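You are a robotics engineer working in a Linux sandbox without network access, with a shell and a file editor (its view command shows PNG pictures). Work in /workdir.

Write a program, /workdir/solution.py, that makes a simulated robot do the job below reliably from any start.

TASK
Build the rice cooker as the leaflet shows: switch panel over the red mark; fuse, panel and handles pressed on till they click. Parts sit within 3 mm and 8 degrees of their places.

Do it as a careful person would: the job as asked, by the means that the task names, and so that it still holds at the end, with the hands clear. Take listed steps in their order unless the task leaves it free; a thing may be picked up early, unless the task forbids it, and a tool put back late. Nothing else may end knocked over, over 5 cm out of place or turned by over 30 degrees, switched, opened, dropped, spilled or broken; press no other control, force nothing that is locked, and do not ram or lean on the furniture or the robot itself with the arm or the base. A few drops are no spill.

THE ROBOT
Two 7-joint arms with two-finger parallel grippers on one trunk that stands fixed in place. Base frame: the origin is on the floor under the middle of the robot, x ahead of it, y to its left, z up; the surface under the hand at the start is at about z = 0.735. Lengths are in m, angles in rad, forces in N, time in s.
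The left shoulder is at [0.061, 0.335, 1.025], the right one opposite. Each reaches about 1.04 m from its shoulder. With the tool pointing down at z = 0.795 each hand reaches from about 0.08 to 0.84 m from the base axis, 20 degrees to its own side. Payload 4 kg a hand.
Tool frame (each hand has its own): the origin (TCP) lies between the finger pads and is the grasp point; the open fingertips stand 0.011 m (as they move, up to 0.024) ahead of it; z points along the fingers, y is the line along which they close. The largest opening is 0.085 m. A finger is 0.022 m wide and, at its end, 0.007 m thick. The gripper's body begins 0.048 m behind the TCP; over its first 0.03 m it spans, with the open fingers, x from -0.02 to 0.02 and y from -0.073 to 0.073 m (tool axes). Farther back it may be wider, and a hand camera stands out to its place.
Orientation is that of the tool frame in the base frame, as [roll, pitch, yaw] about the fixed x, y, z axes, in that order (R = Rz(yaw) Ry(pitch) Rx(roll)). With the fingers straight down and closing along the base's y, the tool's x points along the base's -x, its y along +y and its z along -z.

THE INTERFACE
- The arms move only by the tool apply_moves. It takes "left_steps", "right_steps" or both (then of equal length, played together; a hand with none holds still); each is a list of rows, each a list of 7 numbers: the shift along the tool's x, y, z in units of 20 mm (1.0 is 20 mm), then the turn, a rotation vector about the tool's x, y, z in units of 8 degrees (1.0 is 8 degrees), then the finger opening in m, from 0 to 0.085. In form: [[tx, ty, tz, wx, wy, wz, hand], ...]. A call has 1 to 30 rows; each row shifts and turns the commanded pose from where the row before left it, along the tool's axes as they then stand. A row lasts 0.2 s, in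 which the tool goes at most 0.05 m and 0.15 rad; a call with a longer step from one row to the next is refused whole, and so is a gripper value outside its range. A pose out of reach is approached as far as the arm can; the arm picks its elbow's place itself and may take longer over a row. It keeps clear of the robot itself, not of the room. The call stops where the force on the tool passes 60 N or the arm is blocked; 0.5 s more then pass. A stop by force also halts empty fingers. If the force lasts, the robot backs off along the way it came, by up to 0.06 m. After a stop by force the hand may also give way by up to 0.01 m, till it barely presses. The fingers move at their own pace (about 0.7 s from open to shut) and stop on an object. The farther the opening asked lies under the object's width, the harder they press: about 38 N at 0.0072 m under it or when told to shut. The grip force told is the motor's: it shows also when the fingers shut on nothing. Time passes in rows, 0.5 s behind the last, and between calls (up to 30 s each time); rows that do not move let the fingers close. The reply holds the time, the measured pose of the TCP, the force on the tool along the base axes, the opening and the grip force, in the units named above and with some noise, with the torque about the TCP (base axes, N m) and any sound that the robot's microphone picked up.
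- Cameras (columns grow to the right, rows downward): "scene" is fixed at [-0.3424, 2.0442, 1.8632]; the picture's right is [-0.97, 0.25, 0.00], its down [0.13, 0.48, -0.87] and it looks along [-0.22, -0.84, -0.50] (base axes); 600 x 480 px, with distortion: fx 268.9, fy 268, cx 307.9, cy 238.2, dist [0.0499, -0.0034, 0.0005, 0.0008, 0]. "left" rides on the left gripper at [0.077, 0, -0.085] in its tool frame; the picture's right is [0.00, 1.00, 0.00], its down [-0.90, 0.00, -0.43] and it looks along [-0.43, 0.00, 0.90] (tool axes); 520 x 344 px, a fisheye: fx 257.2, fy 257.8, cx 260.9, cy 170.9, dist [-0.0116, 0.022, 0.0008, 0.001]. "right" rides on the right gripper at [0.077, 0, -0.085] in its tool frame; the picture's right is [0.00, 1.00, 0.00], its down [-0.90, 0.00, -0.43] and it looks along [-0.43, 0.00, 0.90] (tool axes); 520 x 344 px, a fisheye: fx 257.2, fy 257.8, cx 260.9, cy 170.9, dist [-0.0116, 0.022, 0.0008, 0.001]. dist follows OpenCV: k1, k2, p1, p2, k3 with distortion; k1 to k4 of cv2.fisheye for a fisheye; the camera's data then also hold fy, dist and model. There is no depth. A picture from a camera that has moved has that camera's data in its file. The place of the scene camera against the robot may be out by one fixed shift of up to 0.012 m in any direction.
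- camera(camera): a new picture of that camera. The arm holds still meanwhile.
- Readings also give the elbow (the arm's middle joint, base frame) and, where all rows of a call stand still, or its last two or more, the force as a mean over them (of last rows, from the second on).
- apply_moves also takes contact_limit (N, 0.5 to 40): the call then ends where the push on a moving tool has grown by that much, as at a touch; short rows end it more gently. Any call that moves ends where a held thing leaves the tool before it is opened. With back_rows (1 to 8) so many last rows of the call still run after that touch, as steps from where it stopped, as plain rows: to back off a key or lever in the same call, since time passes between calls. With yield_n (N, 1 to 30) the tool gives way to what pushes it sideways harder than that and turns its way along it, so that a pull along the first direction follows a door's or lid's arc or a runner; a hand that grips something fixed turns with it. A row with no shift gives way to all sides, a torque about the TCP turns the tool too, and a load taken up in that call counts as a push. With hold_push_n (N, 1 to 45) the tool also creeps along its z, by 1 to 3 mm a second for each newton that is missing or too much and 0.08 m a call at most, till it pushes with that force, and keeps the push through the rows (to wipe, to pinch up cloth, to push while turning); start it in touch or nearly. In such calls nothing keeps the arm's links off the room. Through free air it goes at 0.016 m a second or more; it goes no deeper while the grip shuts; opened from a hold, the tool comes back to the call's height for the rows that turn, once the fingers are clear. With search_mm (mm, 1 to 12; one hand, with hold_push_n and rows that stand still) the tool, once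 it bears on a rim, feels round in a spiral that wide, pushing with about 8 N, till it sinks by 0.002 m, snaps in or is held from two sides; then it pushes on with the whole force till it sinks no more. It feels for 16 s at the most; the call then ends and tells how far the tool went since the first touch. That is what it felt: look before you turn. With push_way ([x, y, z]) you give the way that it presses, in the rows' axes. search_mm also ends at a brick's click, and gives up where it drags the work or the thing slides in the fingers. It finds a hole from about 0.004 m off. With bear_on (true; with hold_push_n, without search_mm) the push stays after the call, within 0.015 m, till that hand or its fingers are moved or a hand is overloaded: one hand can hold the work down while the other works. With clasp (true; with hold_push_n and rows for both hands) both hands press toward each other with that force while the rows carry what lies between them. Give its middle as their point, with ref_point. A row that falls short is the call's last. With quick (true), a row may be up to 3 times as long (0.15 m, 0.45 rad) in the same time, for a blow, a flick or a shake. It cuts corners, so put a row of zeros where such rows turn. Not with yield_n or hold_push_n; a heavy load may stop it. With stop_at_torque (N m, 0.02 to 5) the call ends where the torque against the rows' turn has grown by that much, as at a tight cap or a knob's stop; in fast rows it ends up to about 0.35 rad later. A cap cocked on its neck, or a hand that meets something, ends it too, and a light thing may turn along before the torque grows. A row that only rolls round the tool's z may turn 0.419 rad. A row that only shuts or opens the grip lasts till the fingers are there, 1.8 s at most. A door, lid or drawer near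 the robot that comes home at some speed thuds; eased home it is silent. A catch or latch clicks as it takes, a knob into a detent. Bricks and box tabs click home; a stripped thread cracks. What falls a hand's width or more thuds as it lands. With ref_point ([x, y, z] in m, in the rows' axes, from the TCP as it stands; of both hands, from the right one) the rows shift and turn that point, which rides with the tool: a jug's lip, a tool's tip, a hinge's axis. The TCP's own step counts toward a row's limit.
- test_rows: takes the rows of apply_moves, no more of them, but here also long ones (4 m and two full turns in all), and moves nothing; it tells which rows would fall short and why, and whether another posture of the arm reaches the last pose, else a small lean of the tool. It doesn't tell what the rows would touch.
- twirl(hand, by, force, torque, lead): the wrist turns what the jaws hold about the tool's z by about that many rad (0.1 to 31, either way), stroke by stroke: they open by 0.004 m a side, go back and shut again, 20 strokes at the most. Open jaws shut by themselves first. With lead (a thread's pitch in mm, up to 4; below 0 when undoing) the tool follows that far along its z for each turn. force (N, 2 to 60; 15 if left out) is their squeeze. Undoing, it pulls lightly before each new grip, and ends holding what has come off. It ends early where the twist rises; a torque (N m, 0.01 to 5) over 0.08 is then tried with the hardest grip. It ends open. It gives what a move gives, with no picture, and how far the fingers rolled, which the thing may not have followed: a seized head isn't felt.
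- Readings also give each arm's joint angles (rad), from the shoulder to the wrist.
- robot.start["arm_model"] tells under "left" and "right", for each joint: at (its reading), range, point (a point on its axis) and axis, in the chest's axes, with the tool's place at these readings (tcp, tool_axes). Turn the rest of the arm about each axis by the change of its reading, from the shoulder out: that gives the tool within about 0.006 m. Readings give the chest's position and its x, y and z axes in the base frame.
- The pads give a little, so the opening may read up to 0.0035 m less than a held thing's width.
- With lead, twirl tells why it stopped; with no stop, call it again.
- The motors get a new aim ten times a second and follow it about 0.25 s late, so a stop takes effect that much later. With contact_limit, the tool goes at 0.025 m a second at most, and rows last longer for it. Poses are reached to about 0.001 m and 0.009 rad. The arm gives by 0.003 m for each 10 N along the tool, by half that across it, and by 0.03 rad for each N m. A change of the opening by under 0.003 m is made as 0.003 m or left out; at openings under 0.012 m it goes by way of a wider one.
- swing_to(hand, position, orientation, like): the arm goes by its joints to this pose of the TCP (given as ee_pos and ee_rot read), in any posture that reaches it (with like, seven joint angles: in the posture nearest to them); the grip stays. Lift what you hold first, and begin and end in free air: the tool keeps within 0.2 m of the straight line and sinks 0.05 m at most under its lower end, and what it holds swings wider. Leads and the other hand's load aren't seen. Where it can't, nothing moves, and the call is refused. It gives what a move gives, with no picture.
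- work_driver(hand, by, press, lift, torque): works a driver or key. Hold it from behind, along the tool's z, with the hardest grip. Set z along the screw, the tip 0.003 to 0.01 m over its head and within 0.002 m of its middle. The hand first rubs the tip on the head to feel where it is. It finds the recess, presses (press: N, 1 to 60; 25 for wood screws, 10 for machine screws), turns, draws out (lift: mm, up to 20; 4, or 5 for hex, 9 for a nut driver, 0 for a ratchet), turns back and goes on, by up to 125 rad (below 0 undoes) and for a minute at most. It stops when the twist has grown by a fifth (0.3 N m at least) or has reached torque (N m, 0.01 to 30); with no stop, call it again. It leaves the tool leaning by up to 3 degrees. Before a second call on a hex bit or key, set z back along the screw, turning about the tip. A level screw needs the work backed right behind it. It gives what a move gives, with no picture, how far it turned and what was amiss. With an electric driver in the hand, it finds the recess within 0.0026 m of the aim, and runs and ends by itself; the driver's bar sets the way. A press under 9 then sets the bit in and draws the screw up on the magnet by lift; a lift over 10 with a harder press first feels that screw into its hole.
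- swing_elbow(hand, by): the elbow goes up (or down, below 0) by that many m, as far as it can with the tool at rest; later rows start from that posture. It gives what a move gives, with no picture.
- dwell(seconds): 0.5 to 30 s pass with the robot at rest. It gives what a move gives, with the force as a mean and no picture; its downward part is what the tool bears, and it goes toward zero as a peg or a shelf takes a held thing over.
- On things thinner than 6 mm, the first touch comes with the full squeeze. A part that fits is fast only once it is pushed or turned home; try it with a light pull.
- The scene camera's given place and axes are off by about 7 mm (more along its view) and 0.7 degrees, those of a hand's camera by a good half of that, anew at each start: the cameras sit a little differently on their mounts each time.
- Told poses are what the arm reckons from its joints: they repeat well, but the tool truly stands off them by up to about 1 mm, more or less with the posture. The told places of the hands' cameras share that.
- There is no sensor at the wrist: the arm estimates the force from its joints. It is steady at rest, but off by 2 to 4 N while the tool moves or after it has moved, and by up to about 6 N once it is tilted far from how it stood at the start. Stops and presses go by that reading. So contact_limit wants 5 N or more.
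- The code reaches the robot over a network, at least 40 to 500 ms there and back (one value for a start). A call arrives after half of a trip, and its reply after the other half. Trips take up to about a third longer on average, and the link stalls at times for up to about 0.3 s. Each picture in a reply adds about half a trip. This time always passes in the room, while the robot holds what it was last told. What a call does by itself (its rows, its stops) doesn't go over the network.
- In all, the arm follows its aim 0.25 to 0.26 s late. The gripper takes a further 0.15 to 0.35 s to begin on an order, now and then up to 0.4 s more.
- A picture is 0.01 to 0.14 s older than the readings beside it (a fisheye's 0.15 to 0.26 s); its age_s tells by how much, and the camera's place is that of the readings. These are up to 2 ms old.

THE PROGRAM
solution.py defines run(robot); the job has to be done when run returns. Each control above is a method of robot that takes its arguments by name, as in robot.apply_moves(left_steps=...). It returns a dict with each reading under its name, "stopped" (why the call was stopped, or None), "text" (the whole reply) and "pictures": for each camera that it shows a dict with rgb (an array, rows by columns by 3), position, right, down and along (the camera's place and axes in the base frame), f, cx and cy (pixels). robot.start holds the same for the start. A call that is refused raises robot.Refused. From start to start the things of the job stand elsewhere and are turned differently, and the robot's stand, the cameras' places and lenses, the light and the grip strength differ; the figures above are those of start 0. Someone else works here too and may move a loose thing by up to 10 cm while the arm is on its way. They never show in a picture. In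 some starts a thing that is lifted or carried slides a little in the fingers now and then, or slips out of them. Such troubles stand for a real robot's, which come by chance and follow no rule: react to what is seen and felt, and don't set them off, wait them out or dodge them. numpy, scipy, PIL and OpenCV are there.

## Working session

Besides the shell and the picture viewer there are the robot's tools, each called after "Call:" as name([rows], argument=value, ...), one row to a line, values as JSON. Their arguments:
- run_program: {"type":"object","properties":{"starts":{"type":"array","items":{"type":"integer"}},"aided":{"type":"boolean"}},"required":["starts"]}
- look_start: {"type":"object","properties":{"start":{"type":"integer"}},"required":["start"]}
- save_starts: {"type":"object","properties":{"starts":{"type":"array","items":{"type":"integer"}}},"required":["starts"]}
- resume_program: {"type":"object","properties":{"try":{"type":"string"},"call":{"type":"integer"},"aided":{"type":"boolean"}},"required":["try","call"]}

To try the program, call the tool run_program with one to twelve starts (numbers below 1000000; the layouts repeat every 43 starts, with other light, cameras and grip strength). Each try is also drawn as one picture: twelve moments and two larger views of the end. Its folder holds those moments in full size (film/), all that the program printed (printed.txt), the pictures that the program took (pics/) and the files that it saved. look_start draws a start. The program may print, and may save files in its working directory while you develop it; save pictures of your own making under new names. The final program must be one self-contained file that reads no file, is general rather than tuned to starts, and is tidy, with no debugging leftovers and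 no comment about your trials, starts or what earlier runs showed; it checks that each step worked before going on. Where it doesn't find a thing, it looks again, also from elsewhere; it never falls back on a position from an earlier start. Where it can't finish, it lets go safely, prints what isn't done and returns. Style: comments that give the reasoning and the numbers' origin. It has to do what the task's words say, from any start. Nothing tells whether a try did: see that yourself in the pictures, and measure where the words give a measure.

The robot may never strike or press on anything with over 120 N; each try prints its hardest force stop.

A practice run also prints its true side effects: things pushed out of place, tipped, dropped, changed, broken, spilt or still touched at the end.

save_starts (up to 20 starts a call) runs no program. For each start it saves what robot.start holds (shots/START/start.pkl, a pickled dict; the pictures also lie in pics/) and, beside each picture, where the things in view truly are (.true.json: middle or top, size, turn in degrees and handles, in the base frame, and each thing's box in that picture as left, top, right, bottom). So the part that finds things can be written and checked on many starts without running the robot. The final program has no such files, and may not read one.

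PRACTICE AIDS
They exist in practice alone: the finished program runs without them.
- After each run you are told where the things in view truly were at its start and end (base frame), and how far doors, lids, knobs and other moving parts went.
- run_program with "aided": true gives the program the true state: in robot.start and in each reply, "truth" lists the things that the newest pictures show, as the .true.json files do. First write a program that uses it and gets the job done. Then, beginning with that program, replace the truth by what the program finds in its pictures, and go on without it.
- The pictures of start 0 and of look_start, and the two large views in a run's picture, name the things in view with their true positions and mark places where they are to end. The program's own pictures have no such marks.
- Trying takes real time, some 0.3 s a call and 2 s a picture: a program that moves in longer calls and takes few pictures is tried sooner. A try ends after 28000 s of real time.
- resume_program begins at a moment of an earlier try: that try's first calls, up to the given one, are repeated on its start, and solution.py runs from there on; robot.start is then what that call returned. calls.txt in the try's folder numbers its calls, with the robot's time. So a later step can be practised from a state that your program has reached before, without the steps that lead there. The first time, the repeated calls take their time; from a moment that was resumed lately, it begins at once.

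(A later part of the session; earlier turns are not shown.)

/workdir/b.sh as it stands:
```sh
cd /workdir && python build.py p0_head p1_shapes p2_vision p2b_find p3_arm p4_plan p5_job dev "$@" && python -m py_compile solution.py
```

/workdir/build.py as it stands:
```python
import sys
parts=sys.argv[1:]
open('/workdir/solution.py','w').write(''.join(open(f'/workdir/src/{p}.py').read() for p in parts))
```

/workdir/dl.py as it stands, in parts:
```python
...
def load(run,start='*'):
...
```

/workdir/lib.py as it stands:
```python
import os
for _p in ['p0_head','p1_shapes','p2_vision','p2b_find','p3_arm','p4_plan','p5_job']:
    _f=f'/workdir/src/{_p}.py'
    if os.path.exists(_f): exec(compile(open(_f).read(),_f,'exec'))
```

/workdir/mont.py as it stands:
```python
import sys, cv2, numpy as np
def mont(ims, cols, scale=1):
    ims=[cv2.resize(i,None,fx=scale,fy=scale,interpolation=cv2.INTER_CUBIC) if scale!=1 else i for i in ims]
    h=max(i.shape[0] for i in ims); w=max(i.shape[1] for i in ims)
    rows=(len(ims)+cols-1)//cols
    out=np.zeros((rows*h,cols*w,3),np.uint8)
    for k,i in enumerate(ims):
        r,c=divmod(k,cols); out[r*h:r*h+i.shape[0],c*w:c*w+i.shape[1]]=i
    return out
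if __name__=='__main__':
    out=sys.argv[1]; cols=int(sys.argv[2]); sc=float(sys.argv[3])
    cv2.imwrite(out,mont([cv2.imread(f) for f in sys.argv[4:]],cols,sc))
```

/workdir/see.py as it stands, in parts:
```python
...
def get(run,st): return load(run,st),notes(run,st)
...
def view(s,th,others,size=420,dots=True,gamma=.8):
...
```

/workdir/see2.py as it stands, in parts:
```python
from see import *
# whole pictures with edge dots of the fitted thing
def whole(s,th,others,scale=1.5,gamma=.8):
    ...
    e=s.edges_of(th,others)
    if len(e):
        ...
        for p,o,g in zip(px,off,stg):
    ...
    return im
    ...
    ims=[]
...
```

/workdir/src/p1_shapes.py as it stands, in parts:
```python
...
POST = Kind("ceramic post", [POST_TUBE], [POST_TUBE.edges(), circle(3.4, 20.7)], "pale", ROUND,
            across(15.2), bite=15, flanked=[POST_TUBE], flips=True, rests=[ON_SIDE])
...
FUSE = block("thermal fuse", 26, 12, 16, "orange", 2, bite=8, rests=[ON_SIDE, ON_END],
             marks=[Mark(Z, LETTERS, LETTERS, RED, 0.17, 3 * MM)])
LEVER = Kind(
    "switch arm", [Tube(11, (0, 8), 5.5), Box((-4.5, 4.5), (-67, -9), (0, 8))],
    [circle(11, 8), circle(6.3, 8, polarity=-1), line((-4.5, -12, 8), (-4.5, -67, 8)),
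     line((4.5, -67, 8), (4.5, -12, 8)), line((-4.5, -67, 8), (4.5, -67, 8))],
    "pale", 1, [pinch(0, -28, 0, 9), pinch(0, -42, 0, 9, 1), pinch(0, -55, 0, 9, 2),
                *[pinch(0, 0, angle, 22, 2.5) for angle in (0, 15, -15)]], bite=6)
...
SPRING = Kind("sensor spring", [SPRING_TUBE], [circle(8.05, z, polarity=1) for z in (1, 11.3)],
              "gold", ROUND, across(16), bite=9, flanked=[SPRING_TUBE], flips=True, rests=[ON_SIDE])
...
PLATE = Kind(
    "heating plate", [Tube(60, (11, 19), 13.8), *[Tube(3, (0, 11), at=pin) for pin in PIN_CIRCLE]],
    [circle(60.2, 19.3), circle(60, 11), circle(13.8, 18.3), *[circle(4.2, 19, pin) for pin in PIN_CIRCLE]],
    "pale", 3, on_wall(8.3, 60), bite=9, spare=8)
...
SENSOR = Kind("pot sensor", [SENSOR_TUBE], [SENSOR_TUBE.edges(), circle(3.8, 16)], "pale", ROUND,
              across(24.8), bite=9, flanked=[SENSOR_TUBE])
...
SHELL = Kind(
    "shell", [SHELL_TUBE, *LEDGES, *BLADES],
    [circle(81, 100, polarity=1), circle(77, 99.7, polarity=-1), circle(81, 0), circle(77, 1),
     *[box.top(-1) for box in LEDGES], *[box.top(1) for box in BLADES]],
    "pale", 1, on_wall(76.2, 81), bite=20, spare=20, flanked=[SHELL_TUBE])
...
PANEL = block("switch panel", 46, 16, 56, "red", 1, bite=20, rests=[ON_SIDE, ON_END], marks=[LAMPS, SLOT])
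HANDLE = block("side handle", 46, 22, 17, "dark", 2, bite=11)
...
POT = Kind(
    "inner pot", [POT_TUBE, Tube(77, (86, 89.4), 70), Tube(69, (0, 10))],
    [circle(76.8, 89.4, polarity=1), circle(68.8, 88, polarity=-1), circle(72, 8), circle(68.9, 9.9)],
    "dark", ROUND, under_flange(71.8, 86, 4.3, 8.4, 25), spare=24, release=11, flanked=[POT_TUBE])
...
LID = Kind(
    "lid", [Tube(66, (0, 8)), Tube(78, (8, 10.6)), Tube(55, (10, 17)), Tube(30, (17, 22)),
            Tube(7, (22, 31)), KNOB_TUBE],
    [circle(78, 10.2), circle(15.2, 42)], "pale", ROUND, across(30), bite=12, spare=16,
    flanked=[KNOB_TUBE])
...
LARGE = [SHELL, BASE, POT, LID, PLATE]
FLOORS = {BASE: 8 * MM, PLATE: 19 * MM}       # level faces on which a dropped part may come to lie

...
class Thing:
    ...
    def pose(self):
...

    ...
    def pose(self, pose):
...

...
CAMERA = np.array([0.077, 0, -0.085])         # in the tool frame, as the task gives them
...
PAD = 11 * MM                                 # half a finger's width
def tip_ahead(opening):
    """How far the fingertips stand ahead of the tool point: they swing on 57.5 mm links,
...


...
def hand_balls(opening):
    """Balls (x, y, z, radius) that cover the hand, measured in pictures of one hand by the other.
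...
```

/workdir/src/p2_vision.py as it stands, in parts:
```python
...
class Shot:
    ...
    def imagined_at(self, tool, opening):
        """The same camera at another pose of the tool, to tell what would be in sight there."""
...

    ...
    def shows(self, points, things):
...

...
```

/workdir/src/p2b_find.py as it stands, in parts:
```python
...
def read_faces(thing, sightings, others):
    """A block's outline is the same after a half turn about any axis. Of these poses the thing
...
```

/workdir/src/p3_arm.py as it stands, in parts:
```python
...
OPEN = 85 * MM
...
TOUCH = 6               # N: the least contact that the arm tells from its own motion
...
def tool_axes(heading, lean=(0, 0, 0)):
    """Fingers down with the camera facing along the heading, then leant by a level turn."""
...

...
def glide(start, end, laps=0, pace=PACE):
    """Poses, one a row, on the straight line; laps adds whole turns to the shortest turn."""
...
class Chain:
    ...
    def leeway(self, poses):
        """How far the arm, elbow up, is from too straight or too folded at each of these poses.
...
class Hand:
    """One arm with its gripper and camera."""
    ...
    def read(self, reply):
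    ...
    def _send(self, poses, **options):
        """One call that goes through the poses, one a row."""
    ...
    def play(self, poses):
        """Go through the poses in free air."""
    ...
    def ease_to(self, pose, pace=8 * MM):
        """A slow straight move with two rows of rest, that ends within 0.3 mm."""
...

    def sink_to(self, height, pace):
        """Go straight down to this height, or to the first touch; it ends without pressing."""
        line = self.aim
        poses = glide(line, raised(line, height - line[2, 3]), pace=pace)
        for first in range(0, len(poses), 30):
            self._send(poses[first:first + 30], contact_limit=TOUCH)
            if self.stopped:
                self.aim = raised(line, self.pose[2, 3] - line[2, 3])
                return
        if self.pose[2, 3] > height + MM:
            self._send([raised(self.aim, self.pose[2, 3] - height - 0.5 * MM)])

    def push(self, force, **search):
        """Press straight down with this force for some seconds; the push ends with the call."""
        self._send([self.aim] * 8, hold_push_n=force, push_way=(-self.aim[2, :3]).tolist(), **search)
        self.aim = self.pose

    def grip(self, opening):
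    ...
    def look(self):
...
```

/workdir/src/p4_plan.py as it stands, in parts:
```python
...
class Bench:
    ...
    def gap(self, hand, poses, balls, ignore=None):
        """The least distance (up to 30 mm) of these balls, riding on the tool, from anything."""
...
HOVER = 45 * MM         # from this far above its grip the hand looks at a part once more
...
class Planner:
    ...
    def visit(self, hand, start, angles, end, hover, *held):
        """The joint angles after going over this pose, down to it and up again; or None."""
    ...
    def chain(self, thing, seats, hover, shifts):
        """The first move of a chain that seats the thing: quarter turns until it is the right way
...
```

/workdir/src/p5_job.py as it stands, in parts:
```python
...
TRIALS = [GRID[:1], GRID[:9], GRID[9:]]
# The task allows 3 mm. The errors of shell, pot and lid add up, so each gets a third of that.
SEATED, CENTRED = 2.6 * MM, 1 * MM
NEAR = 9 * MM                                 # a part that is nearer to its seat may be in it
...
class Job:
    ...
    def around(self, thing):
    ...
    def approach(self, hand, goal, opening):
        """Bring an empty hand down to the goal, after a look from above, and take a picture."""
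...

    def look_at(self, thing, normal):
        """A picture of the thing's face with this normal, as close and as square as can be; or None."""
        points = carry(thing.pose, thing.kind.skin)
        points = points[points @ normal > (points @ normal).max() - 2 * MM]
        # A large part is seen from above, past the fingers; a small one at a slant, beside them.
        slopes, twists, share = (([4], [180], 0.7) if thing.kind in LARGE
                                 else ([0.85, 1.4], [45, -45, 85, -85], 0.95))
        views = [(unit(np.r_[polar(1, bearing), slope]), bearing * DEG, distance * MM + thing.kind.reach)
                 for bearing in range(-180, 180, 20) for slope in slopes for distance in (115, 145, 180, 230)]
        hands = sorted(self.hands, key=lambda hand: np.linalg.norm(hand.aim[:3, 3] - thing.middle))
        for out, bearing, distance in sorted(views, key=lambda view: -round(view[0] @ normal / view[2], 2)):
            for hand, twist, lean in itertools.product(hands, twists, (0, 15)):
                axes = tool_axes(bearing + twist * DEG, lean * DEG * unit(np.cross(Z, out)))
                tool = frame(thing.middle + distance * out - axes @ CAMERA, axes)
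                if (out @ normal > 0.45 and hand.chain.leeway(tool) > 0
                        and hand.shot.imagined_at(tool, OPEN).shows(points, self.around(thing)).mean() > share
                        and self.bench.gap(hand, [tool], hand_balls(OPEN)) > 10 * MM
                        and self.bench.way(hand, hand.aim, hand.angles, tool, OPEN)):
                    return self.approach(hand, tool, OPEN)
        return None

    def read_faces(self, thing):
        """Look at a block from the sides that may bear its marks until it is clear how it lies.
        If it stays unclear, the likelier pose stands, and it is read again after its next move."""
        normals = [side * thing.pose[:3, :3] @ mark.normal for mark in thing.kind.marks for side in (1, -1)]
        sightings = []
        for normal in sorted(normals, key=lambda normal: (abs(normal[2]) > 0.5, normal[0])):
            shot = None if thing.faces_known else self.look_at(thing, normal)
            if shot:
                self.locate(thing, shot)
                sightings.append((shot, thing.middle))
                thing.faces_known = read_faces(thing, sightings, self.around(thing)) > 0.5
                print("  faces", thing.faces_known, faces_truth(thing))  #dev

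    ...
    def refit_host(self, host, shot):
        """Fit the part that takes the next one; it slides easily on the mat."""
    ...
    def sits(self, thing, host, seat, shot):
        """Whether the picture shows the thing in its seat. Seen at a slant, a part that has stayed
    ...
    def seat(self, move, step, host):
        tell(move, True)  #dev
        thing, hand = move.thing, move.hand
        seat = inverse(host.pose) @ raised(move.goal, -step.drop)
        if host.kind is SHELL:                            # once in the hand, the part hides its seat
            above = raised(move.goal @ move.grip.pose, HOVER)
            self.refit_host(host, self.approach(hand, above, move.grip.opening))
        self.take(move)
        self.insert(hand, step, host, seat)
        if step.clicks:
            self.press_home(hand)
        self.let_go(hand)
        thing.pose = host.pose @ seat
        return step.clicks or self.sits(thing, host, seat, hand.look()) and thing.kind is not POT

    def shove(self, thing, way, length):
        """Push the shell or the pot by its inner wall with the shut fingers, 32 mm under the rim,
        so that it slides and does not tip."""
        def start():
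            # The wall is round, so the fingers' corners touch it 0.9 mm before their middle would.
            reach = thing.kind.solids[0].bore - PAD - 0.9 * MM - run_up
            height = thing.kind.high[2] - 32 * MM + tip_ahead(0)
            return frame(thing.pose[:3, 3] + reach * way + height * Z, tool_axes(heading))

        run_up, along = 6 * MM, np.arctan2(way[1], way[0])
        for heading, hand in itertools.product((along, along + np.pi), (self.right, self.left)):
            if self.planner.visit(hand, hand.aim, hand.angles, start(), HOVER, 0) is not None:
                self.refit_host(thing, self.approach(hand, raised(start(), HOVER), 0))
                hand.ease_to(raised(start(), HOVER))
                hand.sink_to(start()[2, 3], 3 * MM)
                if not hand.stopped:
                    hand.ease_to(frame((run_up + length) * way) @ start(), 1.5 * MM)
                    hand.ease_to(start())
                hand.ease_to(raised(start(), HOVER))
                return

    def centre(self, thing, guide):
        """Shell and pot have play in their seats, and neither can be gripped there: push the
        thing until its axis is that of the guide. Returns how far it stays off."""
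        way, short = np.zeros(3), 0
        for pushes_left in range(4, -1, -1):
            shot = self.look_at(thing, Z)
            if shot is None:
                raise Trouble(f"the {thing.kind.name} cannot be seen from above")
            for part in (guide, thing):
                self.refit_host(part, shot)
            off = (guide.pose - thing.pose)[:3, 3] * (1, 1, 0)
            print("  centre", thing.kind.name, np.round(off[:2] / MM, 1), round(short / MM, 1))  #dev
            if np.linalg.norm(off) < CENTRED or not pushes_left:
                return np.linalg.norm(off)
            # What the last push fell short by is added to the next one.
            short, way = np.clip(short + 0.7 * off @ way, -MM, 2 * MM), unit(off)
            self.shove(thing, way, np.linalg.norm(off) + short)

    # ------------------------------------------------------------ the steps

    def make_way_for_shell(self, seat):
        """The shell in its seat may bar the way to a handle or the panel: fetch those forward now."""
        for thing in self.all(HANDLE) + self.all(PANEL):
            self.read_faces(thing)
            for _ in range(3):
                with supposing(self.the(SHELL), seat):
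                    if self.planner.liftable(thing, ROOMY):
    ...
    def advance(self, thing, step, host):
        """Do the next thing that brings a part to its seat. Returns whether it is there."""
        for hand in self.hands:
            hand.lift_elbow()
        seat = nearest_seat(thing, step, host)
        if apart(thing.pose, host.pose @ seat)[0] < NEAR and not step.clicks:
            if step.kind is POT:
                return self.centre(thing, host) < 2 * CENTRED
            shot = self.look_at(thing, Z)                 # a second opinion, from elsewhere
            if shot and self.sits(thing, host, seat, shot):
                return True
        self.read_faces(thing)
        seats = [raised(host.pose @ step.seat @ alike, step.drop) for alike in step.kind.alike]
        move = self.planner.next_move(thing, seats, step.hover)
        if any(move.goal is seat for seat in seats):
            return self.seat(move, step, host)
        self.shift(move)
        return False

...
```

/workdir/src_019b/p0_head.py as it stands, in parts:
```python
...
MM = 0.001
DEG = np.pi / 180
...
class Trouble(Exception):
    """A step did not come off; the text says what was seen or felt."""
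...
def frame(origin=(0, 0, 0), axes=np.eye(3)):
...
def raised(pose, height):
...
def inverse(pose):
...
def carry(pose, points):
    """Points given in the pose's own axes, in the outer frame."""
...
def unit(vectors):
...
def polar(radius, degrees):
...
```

```bash
cd /workdir && cat > calls.py <<'EOF'
from dl import *
import sys
run,st,a,b=map(int,sys.argv[1:5]);L,shots=load(run,st)
for i in range(a,b+1):
    n,k,r=L[i];side='left' if 'left_steps' in k or k.get('camera')=='left' or k.get('hand')=='left' else 'right'
    if n=='camera': print(i,'camera',[(t['name'][-6:],np.round(np.array(t['centre'])/MM).astype(int).tolist(),t['tilt']) for t in r.get('truth') or [] if any(w in t['name'] for w in sys.argv[5:])]);continue
    rows=np.array(k.get(side+'_steps',[[0]*7]))
    print(i,side[0],len(rows),'sum',np.round(rows[:,:3].sum(0)*20,1),'lim' if 'contact_limit' in k else '',k.get('hold_push_n',''),np.round(np.array(r[side+'_ee_pos'])/MM,1),'F',np.round(r[side+'_ft_force'],1),'op',round(r[side+'_opening']/MM,1),round(r[side+'_grip_force']),str(r['stopped'] or '')[:40],r.get('heard',''))
EOF
python calls.py 20 59 536 566 pot shell; python calls.py 20 46 530 541 'inner pot' shell
```

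```text
536 r 4 sum [-0.6  6.5 13.5]   [ 721.1 -316.4  865.4] F [-0.6 -2.2  0.5] op 32.6 0  
537 r 10 sum [-0.  12.6 27.1] lim  [ 721.7 -316.4  835.6] F [-0.1 -1.7  0.1] op 32.6 0  
538 r 2 sum [0. 0. 0.]   [ 721.8 -316.5  835.8] F [-0.3 -1.7  0.2] op 8.1 27  
539 r 8 sum [ -0.   -8.5 -18.1]   [ 721.1 -315.5  855.6] F [ 0.1 -1.5 -2.5] op 8.1 27  
540 camera [('sensor', [628, -110, 771], 0), (' shell', [618, -107, 801], 0), ('er pot', [760, -383, 794], 4)]
541 r 3 sum [   0.1  -50.9 -108.7]   [ 721.1 -316.8  976.4] F [-0.2 -0.4 -3.6] op 8.1 26  
542 r 7 sum [ -31.2  270.8 -136.5]   [574.6 -49.7 975.9] F [-0.6 -3.6 -2.6] op 8.1 27  
543 r 1 sum [-0.1  2.7  4.2]   [573.9 -48.3 969.8] F [-0.9 -3.5 -1.9] op 8.1 27  
544 r 3 sum [ 0.1 -0.2 -0.2]   [574.  -48.4 970.9] F [-0.7 -3.5 -2. ] op 8.1 27  
545 camera [('sensor', [628, -110, 771], 0), (' shell', [618, -107, 801], 0), ('er pot', [627, -109, 914], 1)]
546 r 3 sum [-0.2  1.6  4. ]   [574.  -49.2 966.7] F [-0.1 -2.8 -1.9] op 8.1 27  
547 r 30 sum [-0.1 16.3 28.2] lim  [574.7 -49.6 935.7] F [-0.2 -2.2 -0.7] op 8.1 26  
548 r 30 sum [-0.1 16.3 28.2] lim  [575.  -49.6 904.6] F [-1.3 -2.9 -0.6] op 8.1 27  
549 r 20 sum [-0.1 10.9 18.8] lim  [574.7 -50.4 884. ] F [-0.7 -3.6 -0.5] op 8.1 27  
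550 r 1 sum [ 0.  -1.9 -3.4]   [575.  -49.8 888.4] F [-1.5 -3.1 -2.3] op 8.1 27  
551 r 4 sum [ 0.  -1.5 -2.6]   [575.  -50.1 890.8] F [-1.8 -2.3 -2.5] op 8.1 26  
552 r 5 sum [-0.  -3.5 -6.1]   [574.9 -49.5 897.9] F [-1.9 -2.8 -2.6] op 8.1 27  
553 r 12 sum [ -0.3 -35.5 -63.5]   [574.7 -49.2 969.5] F [-1.2 -1.2 -3.7] op 8.1 26  
554 camera [('sensor', [628, -110, 771], 0), (' shell', [618, -107, 801], 0), ('er pot', [627, -111, 914], 0)]
555 r 3 sum [-0.1  1.7  3.4]   [574.8 -49.3 966.6] F [-1.2 -1.6 -1.4] op 8.1 27  
556 r 30 sum [-0.1 16.4 28.2] lim  [575.3 -49.6 935.5] F [-1.7 -1.7 -1.2] op 8.1 27  
557 r 30 sum [-0.1 16.4 28.2] lim  [575.4 -50.  904.3] F [-1.2 -2.2 -1.2] op 8.1 26  
558 r 20 sum [-0.1 10.9 18.8] lim  [576.2 -50.5 883.9] F [-1.1 -2.  -0.6] op 8.1 27  
559 r 1 sum [ 0.  -1.9 -3.3]   [576.  -50.5 887.5] F [-0.8 -2.  -3.2] op 8.1 27  
560 r 4 sum [ 0.  -1.5 -2.6]   [575.7 -50.4 890.9] F [-0.4 -2.3 -3.7] op 8.1 27  
561 r 3 sum [-1.   1.6 -0.4]   [575.2 -49.1 890. ] F [-0.3 -3.2 -2.7] op 8.1 27  
562 r 10 sum [-0.   5.5  9.4] lim  [575.8 -48.5 880. ] F [ 1.1 -2.3 -1. ] op 8.1 27  
563 r 2 sum [0. 0. 0.]   [576.  -48.8 880. ] F [-0.2 -2.5 -0.2] op 19.2 0  
564 r 8 sum [  0.2   0.  -45. ]   [560.6 -31.1 919. ] F [-1.2 -3.  -2.2] op 19.2 0  
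565 r 2 sum [0. 0. 0.]   [560.6 -31.2 918.9] F [-1.  -3.1 -2.3] op 85.1 0  
566 camera [('sensor', [628, -110, 771], 0), (' shell', [618, -107, 801], 0), ('er pot', [629, -109, 818], 0)]
530 camera [(' shell', [594, -79, 801], 0), ('er pot', [710, -358, 798], 1)]
531 r 3 sum [   0.1  -50.7 -108.7]   [ 671.1 -288.5  974.7] F [ 0.6 -0.1 -1.6] op 8.0 44  
532 r 7 sum [ -53.5  262.2 -125.5]   [552.5 -17.2 974.8] F [ 1.6 -1.1 -0.2] op 8.0 44  
533 r 1 sum [0.1 2.2 4.7]   [552.6 -17.7 969.4] F [ 1.  -1.1  1.5] op 8.0 44  
534 r 3 sum [ 0.1 -0.1 -0.2]   [552.6 -17.8 969.9] F [ 1.8 -0.9  0.7] op 8.0 44  
535 camera [(' shell', [594, -79, 801], 0), ('er pot', [603, -79, 914], 0)]
536 r 3 sum [0.5 1.5 3.5]   [551.8 -18.3 965.8] F [-0.6 -1.2 -1.2] op 8.0 44  
537 r 30 sum [-0.  14.8 29.4] lim  [552.3 -18.4 932.8] F [-0.7 -0.2 -0.8] op 8.0 44  
538 r 30 sum [-0.  14.8 29.4] lim  [552.6 -18.1 898.8] F [ 0.2  0.3 -0.4] op 8.0 44  
539 r 19 sum [-0.   9.4 18.6] lim  [552.2 -18.5 877.2] F [ 0.4 -1.3 -1.7] op 8.0 43  
540 r 2 sum [0. 0. 0.]   [552.4 -18.6 878.4] F [-0.1 -1.7 -0.1] op 19.2 0  
541 r 8 sum [  0.   0. -45.]   [539.8  -2.8 918. ] F [-1.   0.7  1.2] op 19.2 0  
```

```bash
cd /workdir && cat > t34.py <<'EOF'
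# true offsets (world mm) from the base's axis, and yaw, through the last steps
from see import *
import sys
def axis(t):
    off={'rice cooker shell':9.5,'rice cooker base':.5}.get(t['name'],0)
    return np.array(t['centre'][:2])/MM-off*np.array([np.sin(t['yaw']*DEG),-np.cos(t['yaw']*DEG)])
f=lambda v:'(%4.1f %4.1f)'%tuple(v)
run=int(sys.argv[1])
for d in sorted(glob.glob(f'runs/{run:03d}_start'+(sys.argv[2] if len(sys.argv)>2 else '*'))):
    st=int(d.split('start')[1]);(L,shots),N=get(run,st);T={};print('==',st)
    calls=sorted({n[0] for n in N})
    for s in shots:
        for t in s.truth or []: T[t['name'].split()[-1]]=t
        ns=[n for n in N if n[0]==s.call];tags=[(n[1],n[2].split()[-1]) for n in ns]
        if len(ns)!=2 or ns[1][1]=='host' and ns[0][1]=='load' or tags[1][1] not in('plate','shell','pot','lid'): continue
        g,k=tags[0][1],tags[1][1]
        est=(ns[1][3]-ns[0][3])[:2,3]/MM;tru=axis(T[k])-axis(T[g])
        extra=''
        if k=='shell': extra=f"yaw true {T['shell']['yaw']-T['base']['yaw']:.0f}"+(f" est {((np.arctan2(*ns[1][3][1::-1,0])-np.arctan2(*ns[0][3][1::-1,0]))/DEG+180)%360-180:.1f}" if g=='base' else '')
        print(s.call,s.side[0],tags[1][0],k,'-',g,'est',f(est),'true',f(tru),'from base',f(axis(T[k])-axis(T['base'])),extra)
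EOF
python t34.py 20
```

```text
== 12
262 r seat plate - base est ( 0.1 -0.3) true (-0.0 -0.5) from base (-0.0 -0.5) 
315 l seat shell - base est ( 0.0 -1.1) true ( 0.2 -1.0) from base ( 0.2 -1.0) yaw true 0 est -0.1
477 r host shell - plate est ( 0.4 -0.6) true ( 1.0 -0.5) from base ( 1.0 -1.0) yaw true -1
508 r seat pot - shell est ( 0.9 -1.6) true ( 2.0 -2.5) from base ( 2.0 -3.5) 
513 r host pot - shell est ( 1.2 -2.3) true ( 2.0 -2.5) from base ( 2.0 -3.5) 
532 r host pot - shell est ( 1.0 -2.0) true ( 2.0 -1.5) from base ( 2.0 -2.5) 
551 r host pot - shell est ( 0.3 -0.0) true ( 2.0  0.5) from base ( 2.0 -0.5) 
580 r seat lid - shell est (-0.3 -0.5) true ( 1.0 -0.5) from base ( 1.0 -1.5) 
== 13
357 r seat plate - base est ( 0.7  0.2) true ( 0.5  0.0) from base ( 0.5  0.0) 
424 l seat shell - base est (-0.4 -1.1) true ( 1.0 -0.8) from base ( 1.0 -0.8) yaw true 1 est -0.1
552 r host shell - plate est ( 1.0 -0.5) true ( 1.5 -0.8) from base ( 2.0  0.2) yaw true 1
569 r host shell - plate est ( 0.9 -0.2) true ( 1.5 -0.8) from base ( 2.0  0.2) yaw true 1
599 r seat pot - shell est ( 1.5  0.2) true ( 1.5 -1.2) from base ( 3.5  0.0) 
606 r host pot - shell est ( 1.6 -0.6) true ( 1.5 -1.2) from base ( 3.5  0.0) 
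623 r host pot - shell est ( 1.5 -0.2) true ( 1.5 -1.2) from base ( 3.5  0.0) 
640 r host pot - shell est ( 0.9 -0.2) true ( 0.5 -1.2) from base ( 2.5  0.0) 
670 r seat lid - shell est ( 2.0 -0.1) true ( 1.5 -1.2) from base ( 3.5  0.0) 
== 14
255 r seat plate - base est (-1.0 -0.9) true (-0.5  0.0) from base (-0.5  0.0) 
339 r seat shell - base est (-0.4  0.5) true (-1.0 -0.2) from base (-1.0 -0.2) yaw true -1 est -0.9
488 r host shell - plate est (-0.3 -0.8) true ( 0.5 -0.8) from base (-0.0 -0.8) yaw true 1
520 r seat pot - shell est (-1.0 -0.1) true (-0.5 -1.2) from base (-0.5 -2.0) 
526 r host pot - shell est (-1.2  0.2) true (-0.5 -1.2) from base (-0.5 -2.0) 
545 r host pot - shell est (-0.8  0.1) true (-0.5 -1.2) from base (-0.5 -2.0) 
574 r seat lid - shell est (-1.9 -0.9) true (-0.5 -1.2) from base (-0.5 -2.0) 
== 46
348 l seat plate - base est (-0.9 -0.5) true (-1.5 -0.9) from base (-1.5 -0.9) 
403 l seat shell - base est (-0.1 -0.7) true (-1.0 -0.8) from base (-1.0 -0.8) yaw true 1 est 0.3
512 r host shell - plate est (-0.2  0.0) true ( 0.4  1.0) from base (-1.0  0.1) yaw true 0
543 r seat pot - shell est (-1.1  1.4) true (-0.4 -0.0) from base (-1.5  0.1) 
550 r host pot - shell est (-0.6 -0.3) true (-0.4 -0.0) from base (-1.5  0.1) 
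581 r seat lid - shell est ( 1.2 -0.1) true ( 1.6 -1.0) from base ( 0.5 -0.9) 
== 48
244 r seat plate - base est ( 0.3 -0.3) true ( 0.5 -1.0) from base ( 0.5 -1.0) 
311 l seat shell - base est ( 1.1 -0.8) true ( 2.0 -1.0) from base ( 2.0 -1.0) yaw true 1 est 0.3
490 l host shell - plate est ( 0.2 -0.6) true ( 0.5  0.2) from base ( 1.0  0.2) yaw true 1
524 r seat pot - shell est (-0.1  0.1) true ( 1.5 -0.2) from base ( 2.5  0.0) 
532 r host pot - shell est ( 0.4 -1.0) true ( 1.5 -0.2) from base ( 2.5  0.0) 
551 r host pot - shell est ( 0.4 -1.0) true ( 1.5 -0.2) from base ( 2.5  0.0) 
570 r host pot - shell est ( 0.2 -0.4) true ( 0.5 -0.2) from base ( 1.5  0.0) 
601 r seat lid - shell est (-0.9 -0.3) true ( 0.5 -1.2) from base ( 1.5 -1.0) 
== 49
254 r seat plate - base est ( 0.2  0.2) true ( 0.5  0.0) from base ( 0.5  0.0) 
312 l seat shell - base est ( 0.6  0.2) true ( 1.0  0.8) from base ( 1.0  0.8) yaw true -1 est -0.3
460 r host shell - plate est ( 1.0 -0.1) true ( 0.5 -0.2) from base ( 1.0 -0.2) yaw true -1
500 r seat pot - shell est ( 1.5 -0.7) true ( 2.5 -1.8) from base ( 3.5 -2.0) 
507 r host pot - shell est ( 1.6 -1.2) true ( 2.5 -1.8) from base ( 3.5 -2.0) 
524 r host pot - shell est ( 1.1 -1.1) true ( 1.5 -1.8) from base ( 2.5 -2.0) 
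541 r host pot - shell est ( 0.2 -0.4) true ( 0.5 -0.8) from base ( 1.5 -1.0) 
571 r seat lid - shell est (-1.6  0.5) true (-0.5  0.2) from base ( 0.5  0.0) 
== 59
274 r seat plate - base est ( 0.4  0.4) true ( 0.5  0.2) from base ( 0.5  0.2) 
352 l seat shell - base est (-0.2 -1.8) true ( 1.5 -2.1) from base ( 1.5 -2.1) yaw true 0 est -0.1
480 r host shell - plate est (-0.2 -0.1) true (-1.0 -0.1) from base ( 0.5  0.1) yaw true 1
523 r host shell - plate est (-0.2 -0.1) true (-1.0 -0.1) from base ( 0.5  0.1) yaw true 1
566 r seat pot - shell est ( 0.4  1.1) true ( 2.0  1.1) from base ( 2.5  1.2) 
573 r host pot - shell est ( 0.7 -0.1) true ( 2.0  1.1) from base ( 2.5  1.2) 
604 r seat lid - shell est ( 0.1 -0.2) true ( 2.0  0.1) from base ( 2.5  0.2) 
== 9
269 r seat plate - base est ( 0.1 -0.5) true ( 0.5  0.0) from base ( 0.5  0.0) 
326 l seat shell - base est (-0.0 -0.0) true (-1.0  0.2) from base (-1.0  0.2) yaw true 1 est 0.2
512 r host shell - plate est (-0.4  0.9) true (-0.5  0.2) from base (-0.0  0.2) yaw true 1
529 r host shell - plate est (-0.5  0.6) true (-0.5  0.2) from base (-0.0  0.2) yaw true 1
559 r seat pot - shell est (-0.9  1.6) true (-0.5  1.8) from base (-0.5  2.0) 
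566 r host pot - shell est (-1.1  0.6) true (-0.5  1.8) from base (-0.5  2.0) 
583 r host pot - shell est (-1.0  0.7) true (-0.5  1.8) from base (-0.5  2.0) 
600 r host pot - shell est (-0.0 -0.0) true ( 0.5  0.8) from base ( 0.5  1.0) 
630 r seat lid - shell est (-1.5 -0.4) true (-0.5 -0.2) from base (-0.5  0.0) 
```

```bash
cd /workdir && cat > t35.py <<'EOF'
from see import *
import sys
def axis(t):
    off={'rice cooker shell':9.3,'rice cooker base':.5}.get(t['name'],0)
    return np.array(t['centre'][:2])/MM-off*np.array([np.sin(t['yaw']*DEG),-np.cos(t['yaw']*DEG)])
f=lambda v:'(%4.1f %4.1f)'%tuple(v)
run=int(sys.argv[1])
for d in sorted(glob.glob(f'runs/{run:03d}_start*')):
    st=int(d.split('start')[1]);(L,shots),N=get(run,st);T={};print('==',st)
    for s in shots:
        for t in s.truth or []: T[t['name'].split()[-1]]=t
        ns=[n for n in N if n[0]==s.call];tags=[(n[1],n[2].split()[-1]) for n in ns]
        if len(ns)!=2 or ns[0][1]!='host' or not(ns[1][1]=='host' or tags[1][1]=='lid'): continue
        print(s.call,s.side[0],np.round(s.told[:3,3]/MM),*[f"{k} e-t {f(n[3][:2,3]/MM-axis(T[k]))} {n[8][0]:.2f}/{n[8][1]}" for n,(_,k) in zip(ns,tags)])
EOF
python t35.py 20; python see2.py 20:12:477:host 20:12:551:host
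```

```text
== 12
477 r [ 538. -160. 1022.] plate e-t ( 0.9 -0.5) 0.97/180 shell e-t ( 0.3 -0.7) 0.92/291
513 r [ 546. -160. 1016.] shell e-t ( 1.4  0.0) 0.79/107 pot e-t ( 0.5  0.4) 0.90/270
532 r [ 546. -160. 1016.] shell e-t ( 1.8 -0.1) 0.78/116 pot e-t ( 0.8 -0.4) 0.89/270
551 r [ 546. -160. 1016.] shell e-t ( 1.6 -0.1) 0.80/113 pot e-t (-0.1 -0.4) 0.93/270
580 r [ 516. -159. 1037.] shell e-t ( 1.3  0.0) 0.84/173 lid e-t ( 0.0  0.2) 0.92/145
== 13
552 r [ 598. -104. 1021.] plate e-t ( 0.5 -0.3) 0.97/165 shell e-t ( 0.2  0.1) 0.79/324
569 r [ 599. -104. 1022.] plate e-t ( 0.7 -0.1) 0.98/162 shell e-t ( 0.3  0.5) 0.79/330
606 r [ 606. -104. 1016.] shell e-t ( 0.7 -0.5) 0.88/134 pot e-t ( 0.6  0.1) 0.91/270
623 r [ 607. -104. 1015.] shell e-t ( 0.3 -0.4) 0.81/138 pot e-t ( 0.1  0.6) 0.90/270
640 r [ 607. -104. 1016.] shell e-t ( 0.6 -0.3) 0.70/136 pot e-t ( 0.8  0.6) 0.88/270
670 r [ 579. -105. 1039.] shell e-t ( 0.4 -0.2) 0.71/271 lid e-t ( 0.6  0.8) 0.93/145
== 14
488 r [ 560. -205. 1022.] plate e-t ( 0.1 -0.8) 0.98/167 shell e-t (-0.5 -0.8) 0.52/310
526 r [ 562. -205. 1015.] shell e-t (-0.1 -1.2) 0.60/125 pot e-t (-1.0  0.2) 0.77/266
545 r [ 563. -205. 1015.] shell e-t (-0.4 -1.2) 0.62/125 pot e-t (-0.9  0.1) 0.82/265
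574 r [ 534. -207. 1037.] shell e-t (-1.1 -0.9) 0.59/260 lid e-t (-2.6 -0.7) 0.75/145
== 46
512 r [ 549.  -79. 1021.] plate e-t ( 0.6  1.4) 0.98/169 shell e-t ( 0.2  0.4) 0.77/304
550 r [ 552.  -79. 1016.] shell e-t (-0.1  1.2) 0.76/102 pot e-t (-0.5  1.0) 0.95/267
581 r [ 528.  -72. 1037.] shell e-t ( 0.1  0.3) 0.68/241 lid e-t (-0.5  1.2) 0.90/145
== 48
490 l [ 553. -100. 1022.] plate e-t ( 1.1 -1.4) 0.90/143 shell e-t ( 1.0 -2.2) 0.67/245
532 r [ 558.  -99. 1016.] shell e-t ( 1.1 -0.2) 0.78/137 pot e-t (-0.3 -1.1) 0.89/270
551 r [ 559. -100. 1016.] shell e-t ( 1.0  0.0) 0.79/136 pot e-t (-0.3 -0.8) 0.87/270
570 r [ 558.  -99. 1016.] shell e-t ( 0.8 -0.1) 0.82/137 pot e-t ( 0.3 -0.4) 0.87/270
601 r [ 542. -101. 1048.] shell e-t ( 1.4 -1.4) 0.78/194 lid e-t (-0.2 -0.6) 0.93/145
== 49
460 r [ 561. -103. 1022.] plate e-t ( 0.3 -0.1) 0.95/174 shell e-t ( 0.9 -0.0) 0.74/338
507 r [ 569. -107. 1017.] shell e-t ( 1.3 -0.7) 0.82/152 pot e-t ( 0.1 -0.1) 0.89/270
524 r [ 569. -107. 1017.] shell e-t ( 1.2 -0.7) 0.75/154 pot e-t ( 0.6  0.0) 0.88/270
541 r [ 569. -107. 1016.] shell e-t ( 1.3 -0.6) 0.85/153 pot e-t ( 0.8 -0.1) 0.85/270
571 r [ 554.  -88. 1047.] shell e-t ( 1.1 -0.8) 0.85/210 lid e-t (-0.2 -0.5) 0.96/145
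== 59
480 r [ 573. -110. 1022.] plate e-t (-0.4 -0.8) 0.98/167 shell e-t ( 0.6 -0.9) 0.73/339
523 r [ 570. -111. 1022.] plate e-t (-0.8 -0.9) 0.98/168 shell e-t ( 0.2 -1.0) 0.77/348
573 r [ 578. -108. 1016.] shell e-t ( 0.4  0.4) 0.70/139 pot e-t (-1.1 -0.7) 0.77/270
604 r [ 551. -104. 1037.] shell e-t ( 0.5  0.0) 0.75/252 lid e-t (-1.6 -0.2) 0.85/145
== 9
512 r [ 558. -102. 1022.] plate e-t (-0.1 -0.6) 0.99/171 shell e-t ( 0.1  0.1) 0.75/340
529 r [ 558. -101. 1021.] plate e-t (-0.1 -0.5) 0.97/171 shell e-t ( 0.1 -0.1) 0.68/323
566 r [ 564. -101. 1016.] shell e-t ( 0.5  0.7) 0.62/144 pot e-t (-0.2 -0.6) 0.92/270
583 r [ 565. -102. 1015.] shell e-t ( 0.5  0.5) 0.65/142 pot e-t (-0.2 -0.7) 0.91/270
600 r [ 566. -103. 1016.] shell e-t ( 0.5  0.5) 0.69/142 pot e-t (-0.3 -0.4) 0.86/270
630 r [ 551. -106. 1046.] shell e-t ( 0.3  0.1) 0.73/212 lid e-t (-0.9 -0.1) 0.96/144
```

View /workdir/v/a.png

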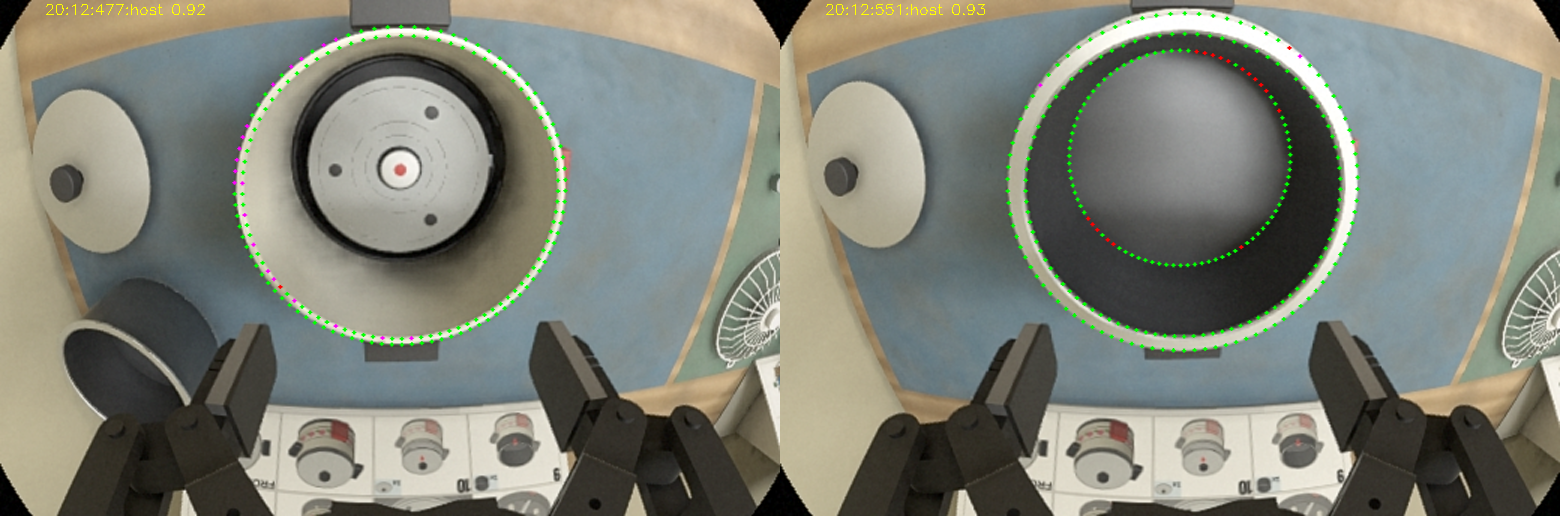

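```bash
cd /workdir && cat > ed.py <<'EOF'
def sub(path, old, new, count=1):
    s=open(path).read()
    assert s.count(old)>=1, (path, old[:60])
    assert count!=1 or s.count(old)==1, (path, old[:60], s.count(old))
    open(path,'w').write(s.replace(old,new))
def between(path, start, end, new):
    s=open(path).read(); a=s.index(start); b=s.index(end,a)
    open(path,'w').write(s[:a]+new+s[b:])
P0,P1,P2,P2B,P3,P4,P5=[f'/workdir/src/{n}.py' for n in 'p0_head p1_shapes p2_vision p2b_find p3_arm p4_plan p5_job'.split()]
EOF
python - <<'EOF'
from ed import *
between(P3,'    def sink_to(self','    def push(self','''    def sink_to(self, height, pace):
        """Go straight down to this height, or to the first touch; it ends without pressing.
        Feeling moves come out up to 5 % long or short, so each stretch starts from the reading."""
        line = self.aim
        while True:
            poses = glide(self.aim, raised(line, height - line[2, 3]), pace=pace)
            self._send(poses[:30], contact_limit=TOUCH)
            self.aim = raised(line, self.pose[2, 3] - line[2, 3])
            if self.stopped:
                return
            if len(poses) <= 30:
                break
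        if self.pose[2, 3] > height + MM:
            self._send([raised(self.aim, self.pose[2, 3] - height - 0.5 * MM)])
            self.aim = raised(line, self.pose[2, 3] - line[2, 3])

''')
sub(P1,'''FLOORS = {''','''# Where the shut fingers push the parts that have play in their seats: the radius of the face (a
# wall from inside, the knob from outside) and a height so low that the part slides and does not tip.
SHOVES = {SHELL: (77 * MM, 68 * MM), POT: (68.7 * MM, 57 * MM), LID: (-15 * MM, 32 * MM)}
FLOORS = {''')
between(P5,'    def look_at(self','    def read_faces(self','''    def look_at(self, thing, normal):
        """A picture of a small thing's face with this normal, as close and as square as can be;
        or None. The hand stands beside the line of sight."""
        points = carry(thing.pose, thing.kind.skin)
        points = points[points @ normal > (points @ normal).max() - 2 * MM]
        views = [(unit(np.r_[polar(1, bearing), slope]), bearing * DEG, distance * MM + thing.kind.reach)
                 for bearing in range(0, 360, 20) for slope in (0.85, 1.4) for distance in (115, 145, 180, 230)]
        hands = sorted(self.hands, key=lambda hand: np.linalg.norm(hand.aim[:3, 3] - thing.middle))
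        for out, bearing, distance in sorted(views, key=lambda view: -view[0] @ normal / view[2]):
            for hand, twist, lean in itertools.product(hands, (45, -45, 85, -85), (15, 0)):
                axes = tool_axes(bearing + twist * DEG, lean * DEG * unit(np.cross(Z, out)))
                tool = frame(thing.middle + distance * out - axes @ CAMERA, axes)
                if (out @ normal > 0.45 and hand.chain.leeway(tool) > 0
                        and hand.shot.imagined_at(tool, OPEN).shows(points, self.around(thing)).mean() > 0.95
                        and self.bench.gap(hand, [tool], hand_balls(OPEN)) > 10 * MM
                        and self.bench.way(hand, hand.aim, hand.angles, tool, OPEN)):
                    return self.approach(hand, tool, OPEN)
        return None

    def look_down(self, thing, heading):
        """A picture from above with all of a large thing's rim in it; or None."""
        for hand, aside in itertools.product((self.right, self.left), (0, 30, -30, 60, -60)):
            axes = tool_axes((heading + aside) * DEG)
            tool = frame(carry(thing.pose, thing.kind.high * Z) + axes @ (-20 * MM, 0, -90 * MM), axes)
            if hand.chain.leeway(tool) > 0 and self.bench.way(hand, hand.aim, hand.angles, tool, OPEN):
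                return self.approach(hand, tool, OPEN)
        return None

''')
between(P5,'    def shove(self','    # ------------------------------------------------------------ the steps','''    def shove(self, thing, way, length):
        """Push a seated thing this far with the side of the shut fingers."""
        def start():
            place = (radius - PAD - run_up) * way + (height + tip_ahead(0)) * Z
            return frame(thing.pose[:3, 3] + place, tool_axes(heading))

        (radius, height), run_up, along = SHOVES[thing.kind], 6 * MM, np.arctan2(way[1], way[0])
        for heading, hand in itertools.product((along, along + np.pi), (self.right, self.left)):
            if self.planner.visit(hand, hand.aim, hand.angles, start(), HOVER, 0) is not None:
                self.refit_host(thing, self.approach(hand, raised(start(), HOVER), 0))
                hand.ease_to(raised(start(), HOVER))
                hand.sink_to(start()[2, 3], 3 * MM)
                if not hand.stopped:
                    hand.ease_to(frame((run_up + length) * way) @ start(), 1.5 * MM)
                    hand.ease_to(start())
                hand.ease_to(raised(start(), HOVER))
                return

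    def offset(self, thing, guide):
        """The level way from the thing's axis to the guide's. It is taken from two opposite
        sides, so that the errors of the camera and of the model's heights cancel."""
        ways = []
        for heading in (90, -90):
            shot = self.look_down(thing, heading)
            if shot:
                self.refit_host(guide, shot)
                self.refit_host(thing, shot)
                ways.append((guide.pose - thing.pose)[:3, 3] * (1, 1, 0))
        if not ways:
            raise Trouble(f"the {thing.kind.name} cannot be seen from above")
        print("  centre", thing.kind.name, *np.round(np.array(ways)[:, :2] / MM, 1), np.round(np.mean(ways, axis=0)[:2] / MM, 1))  #dev
        return np.mean(ways, axis=0)

    def centre(self, thing, guide):
        """Push a thing that has play in its seat onto the guide's axis. Returns how far it stays off."""
        off, lost = self.offset(thing, guide), 0.5 * MM   # so much of a push goes into the arm's give
        for _ in range(4):
            if np.linalg.norm(off) > CENTRED:
                way = unit(off)
                self.shove(thing, way, np.linalg.norm(off) + lost)
                off = self.offset(thing, guide)
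                lost = np.clip(lost + 0.6 * off @ way, -MM, 2.5 * MM)
        return np.linalg.norm(off)

''')
sub(P5,'''        return step.clicks or self.sits(thing, host, seat, hand.look()) and thing.kind is not POT
''','''        if step.clicks:
            return True
        return self.sits(thing, host, seat, hand.look()) and step.kind not in (POT, LID)
''')
sub(P5,'''            if step.kind is POT:
                return self.centre(thing, host) < 2 * CENTRED
            shot = self.look_at(thing, Z)                 # a second opinion, from elsewhere
''','''            if step.kind in (POT, LID):
                return self.centre(thing, host) < 2 * CENTRED
            # A second opinion, from elsewhere.
            shot = self.look_down(thing, 90) if step.kind in LARGE else self.look_at(thing, Z)
''')
sub(P5,'''# The task allows 3 mm. The errors of shell, pot and lid add up, so each gets a third of that.
SEATED, CENTRED = 2.6 * MM, 1 * MM''','''# The task allows 3 mm. The errors of plate, shell, pot and lid add up, so each gets a quarter.
SEATED, CENTRED = 2.6 * MM, 0.75 * MM''')
EOF
sh b.sh && python - <<'EOF'
import pickle
for st in (13,59,49):
    S=pickle.load(open(f'/workdir/runs/020_start{st}/snaps.pkl','rb'))
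    print(st,[(k,v['step']) for k,v in S.items()])
EOF
```

```text
13 [(23, 0), (52, 0), (78, 1), (103, 2), (127, 3), (161, 3), (187, 3), (225, 3), (253, 3), (281, 4), (307, 5), (332, 6), (357, 7), (398, 8), (424, 9), (456, 10), (486, 11), (511, 11), (546, 12), (569, 12), (599, 12), (640, 13)]
59 [(22, 0), (48, 1), (72, 2), (116, 3), (149, 3), (173, 3), (199, 4), (225, 5), (250, 6), (274, 7), (327, 8), (352, 9), (382, 10), (413, 11), (438, 11), (474, 12), (480, 12), (516, 12), (523, 12), (566, 12), (573, 13)]
49 [(20, 0), (44, 1), (70, 2), (96, 3), (128, 3), (153, 3), (180, 4), (204, 5), (229, 6), (254, 7), (288, 8), (312, 9), (342, 10), (372, 11), (396, 11), (418, 11), (454, 12), (460, 12), (500, 12), (541, 13)]
```

```bash
cd /workdir && cat > src/x.py <<'EOF'

# practice only: let go of some parts on purpose
_ease, _play = Hand.ease_to, Hand.play
DROPS = None


def _plan():
    global DROPS
    if DROPS is None:
        rng = np.random.default_rng(int(abs(FIRST["left_ee_pos"][0] * 1e4 + FIRST["right_ee_pos"][1] * 1e7)) + 1)
        kinds = [POST, FUSE, LEVER, SPRING, PLATE, SENSOR, SHELL, HANDLE, PANEL, POT, LID]
        DROPS = {kinds[i]: rng.choice(["hover", "hover", "mid"]) for i in rng.choice(len(kinds), 3, replace=False)}
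        print("PLAN", {k.name: str(v) for k, v in DROPS.items()})
    return DROPS


def _drop(hand):
    print("DROP", hand.load.kind.name, DROPS.pop(hand.load.kind), np.round(hand.load.middle / MM))
    for opening in (hand.opening + 12 * MM, hand.asked):
        hand.robot.apply_moves(**{f"{hand.side}_steps": [[0] * 6 + [float(min(opening, 0.085))]] * 4})


_insert = Job.insert


def insert(self, hand, step, host, seat):
    when = _plan().get(step.kind)
    if when:
        goal = raised(host.pose @ seat @ inverse(hand.hold), step.drop + step.hover)
        legs = self.bench.way(hand, hand.aim, hand.angles, goal, hand.opening, hand.load, hand.hold, 0.05)[0]
        poses = sum(legs, [])
        if when == "mid":
            poses = poses[:max(1, int(len(poses) * 0.6))]
        hand.play(poses)
        _drop(hand)
        hand.play([hand.aim])
    return _insert(self, hand, step, host, seat)


Job.insert = insert
TRIES = 4
EOF
sh b.sh x
```

```text
(no output)
```

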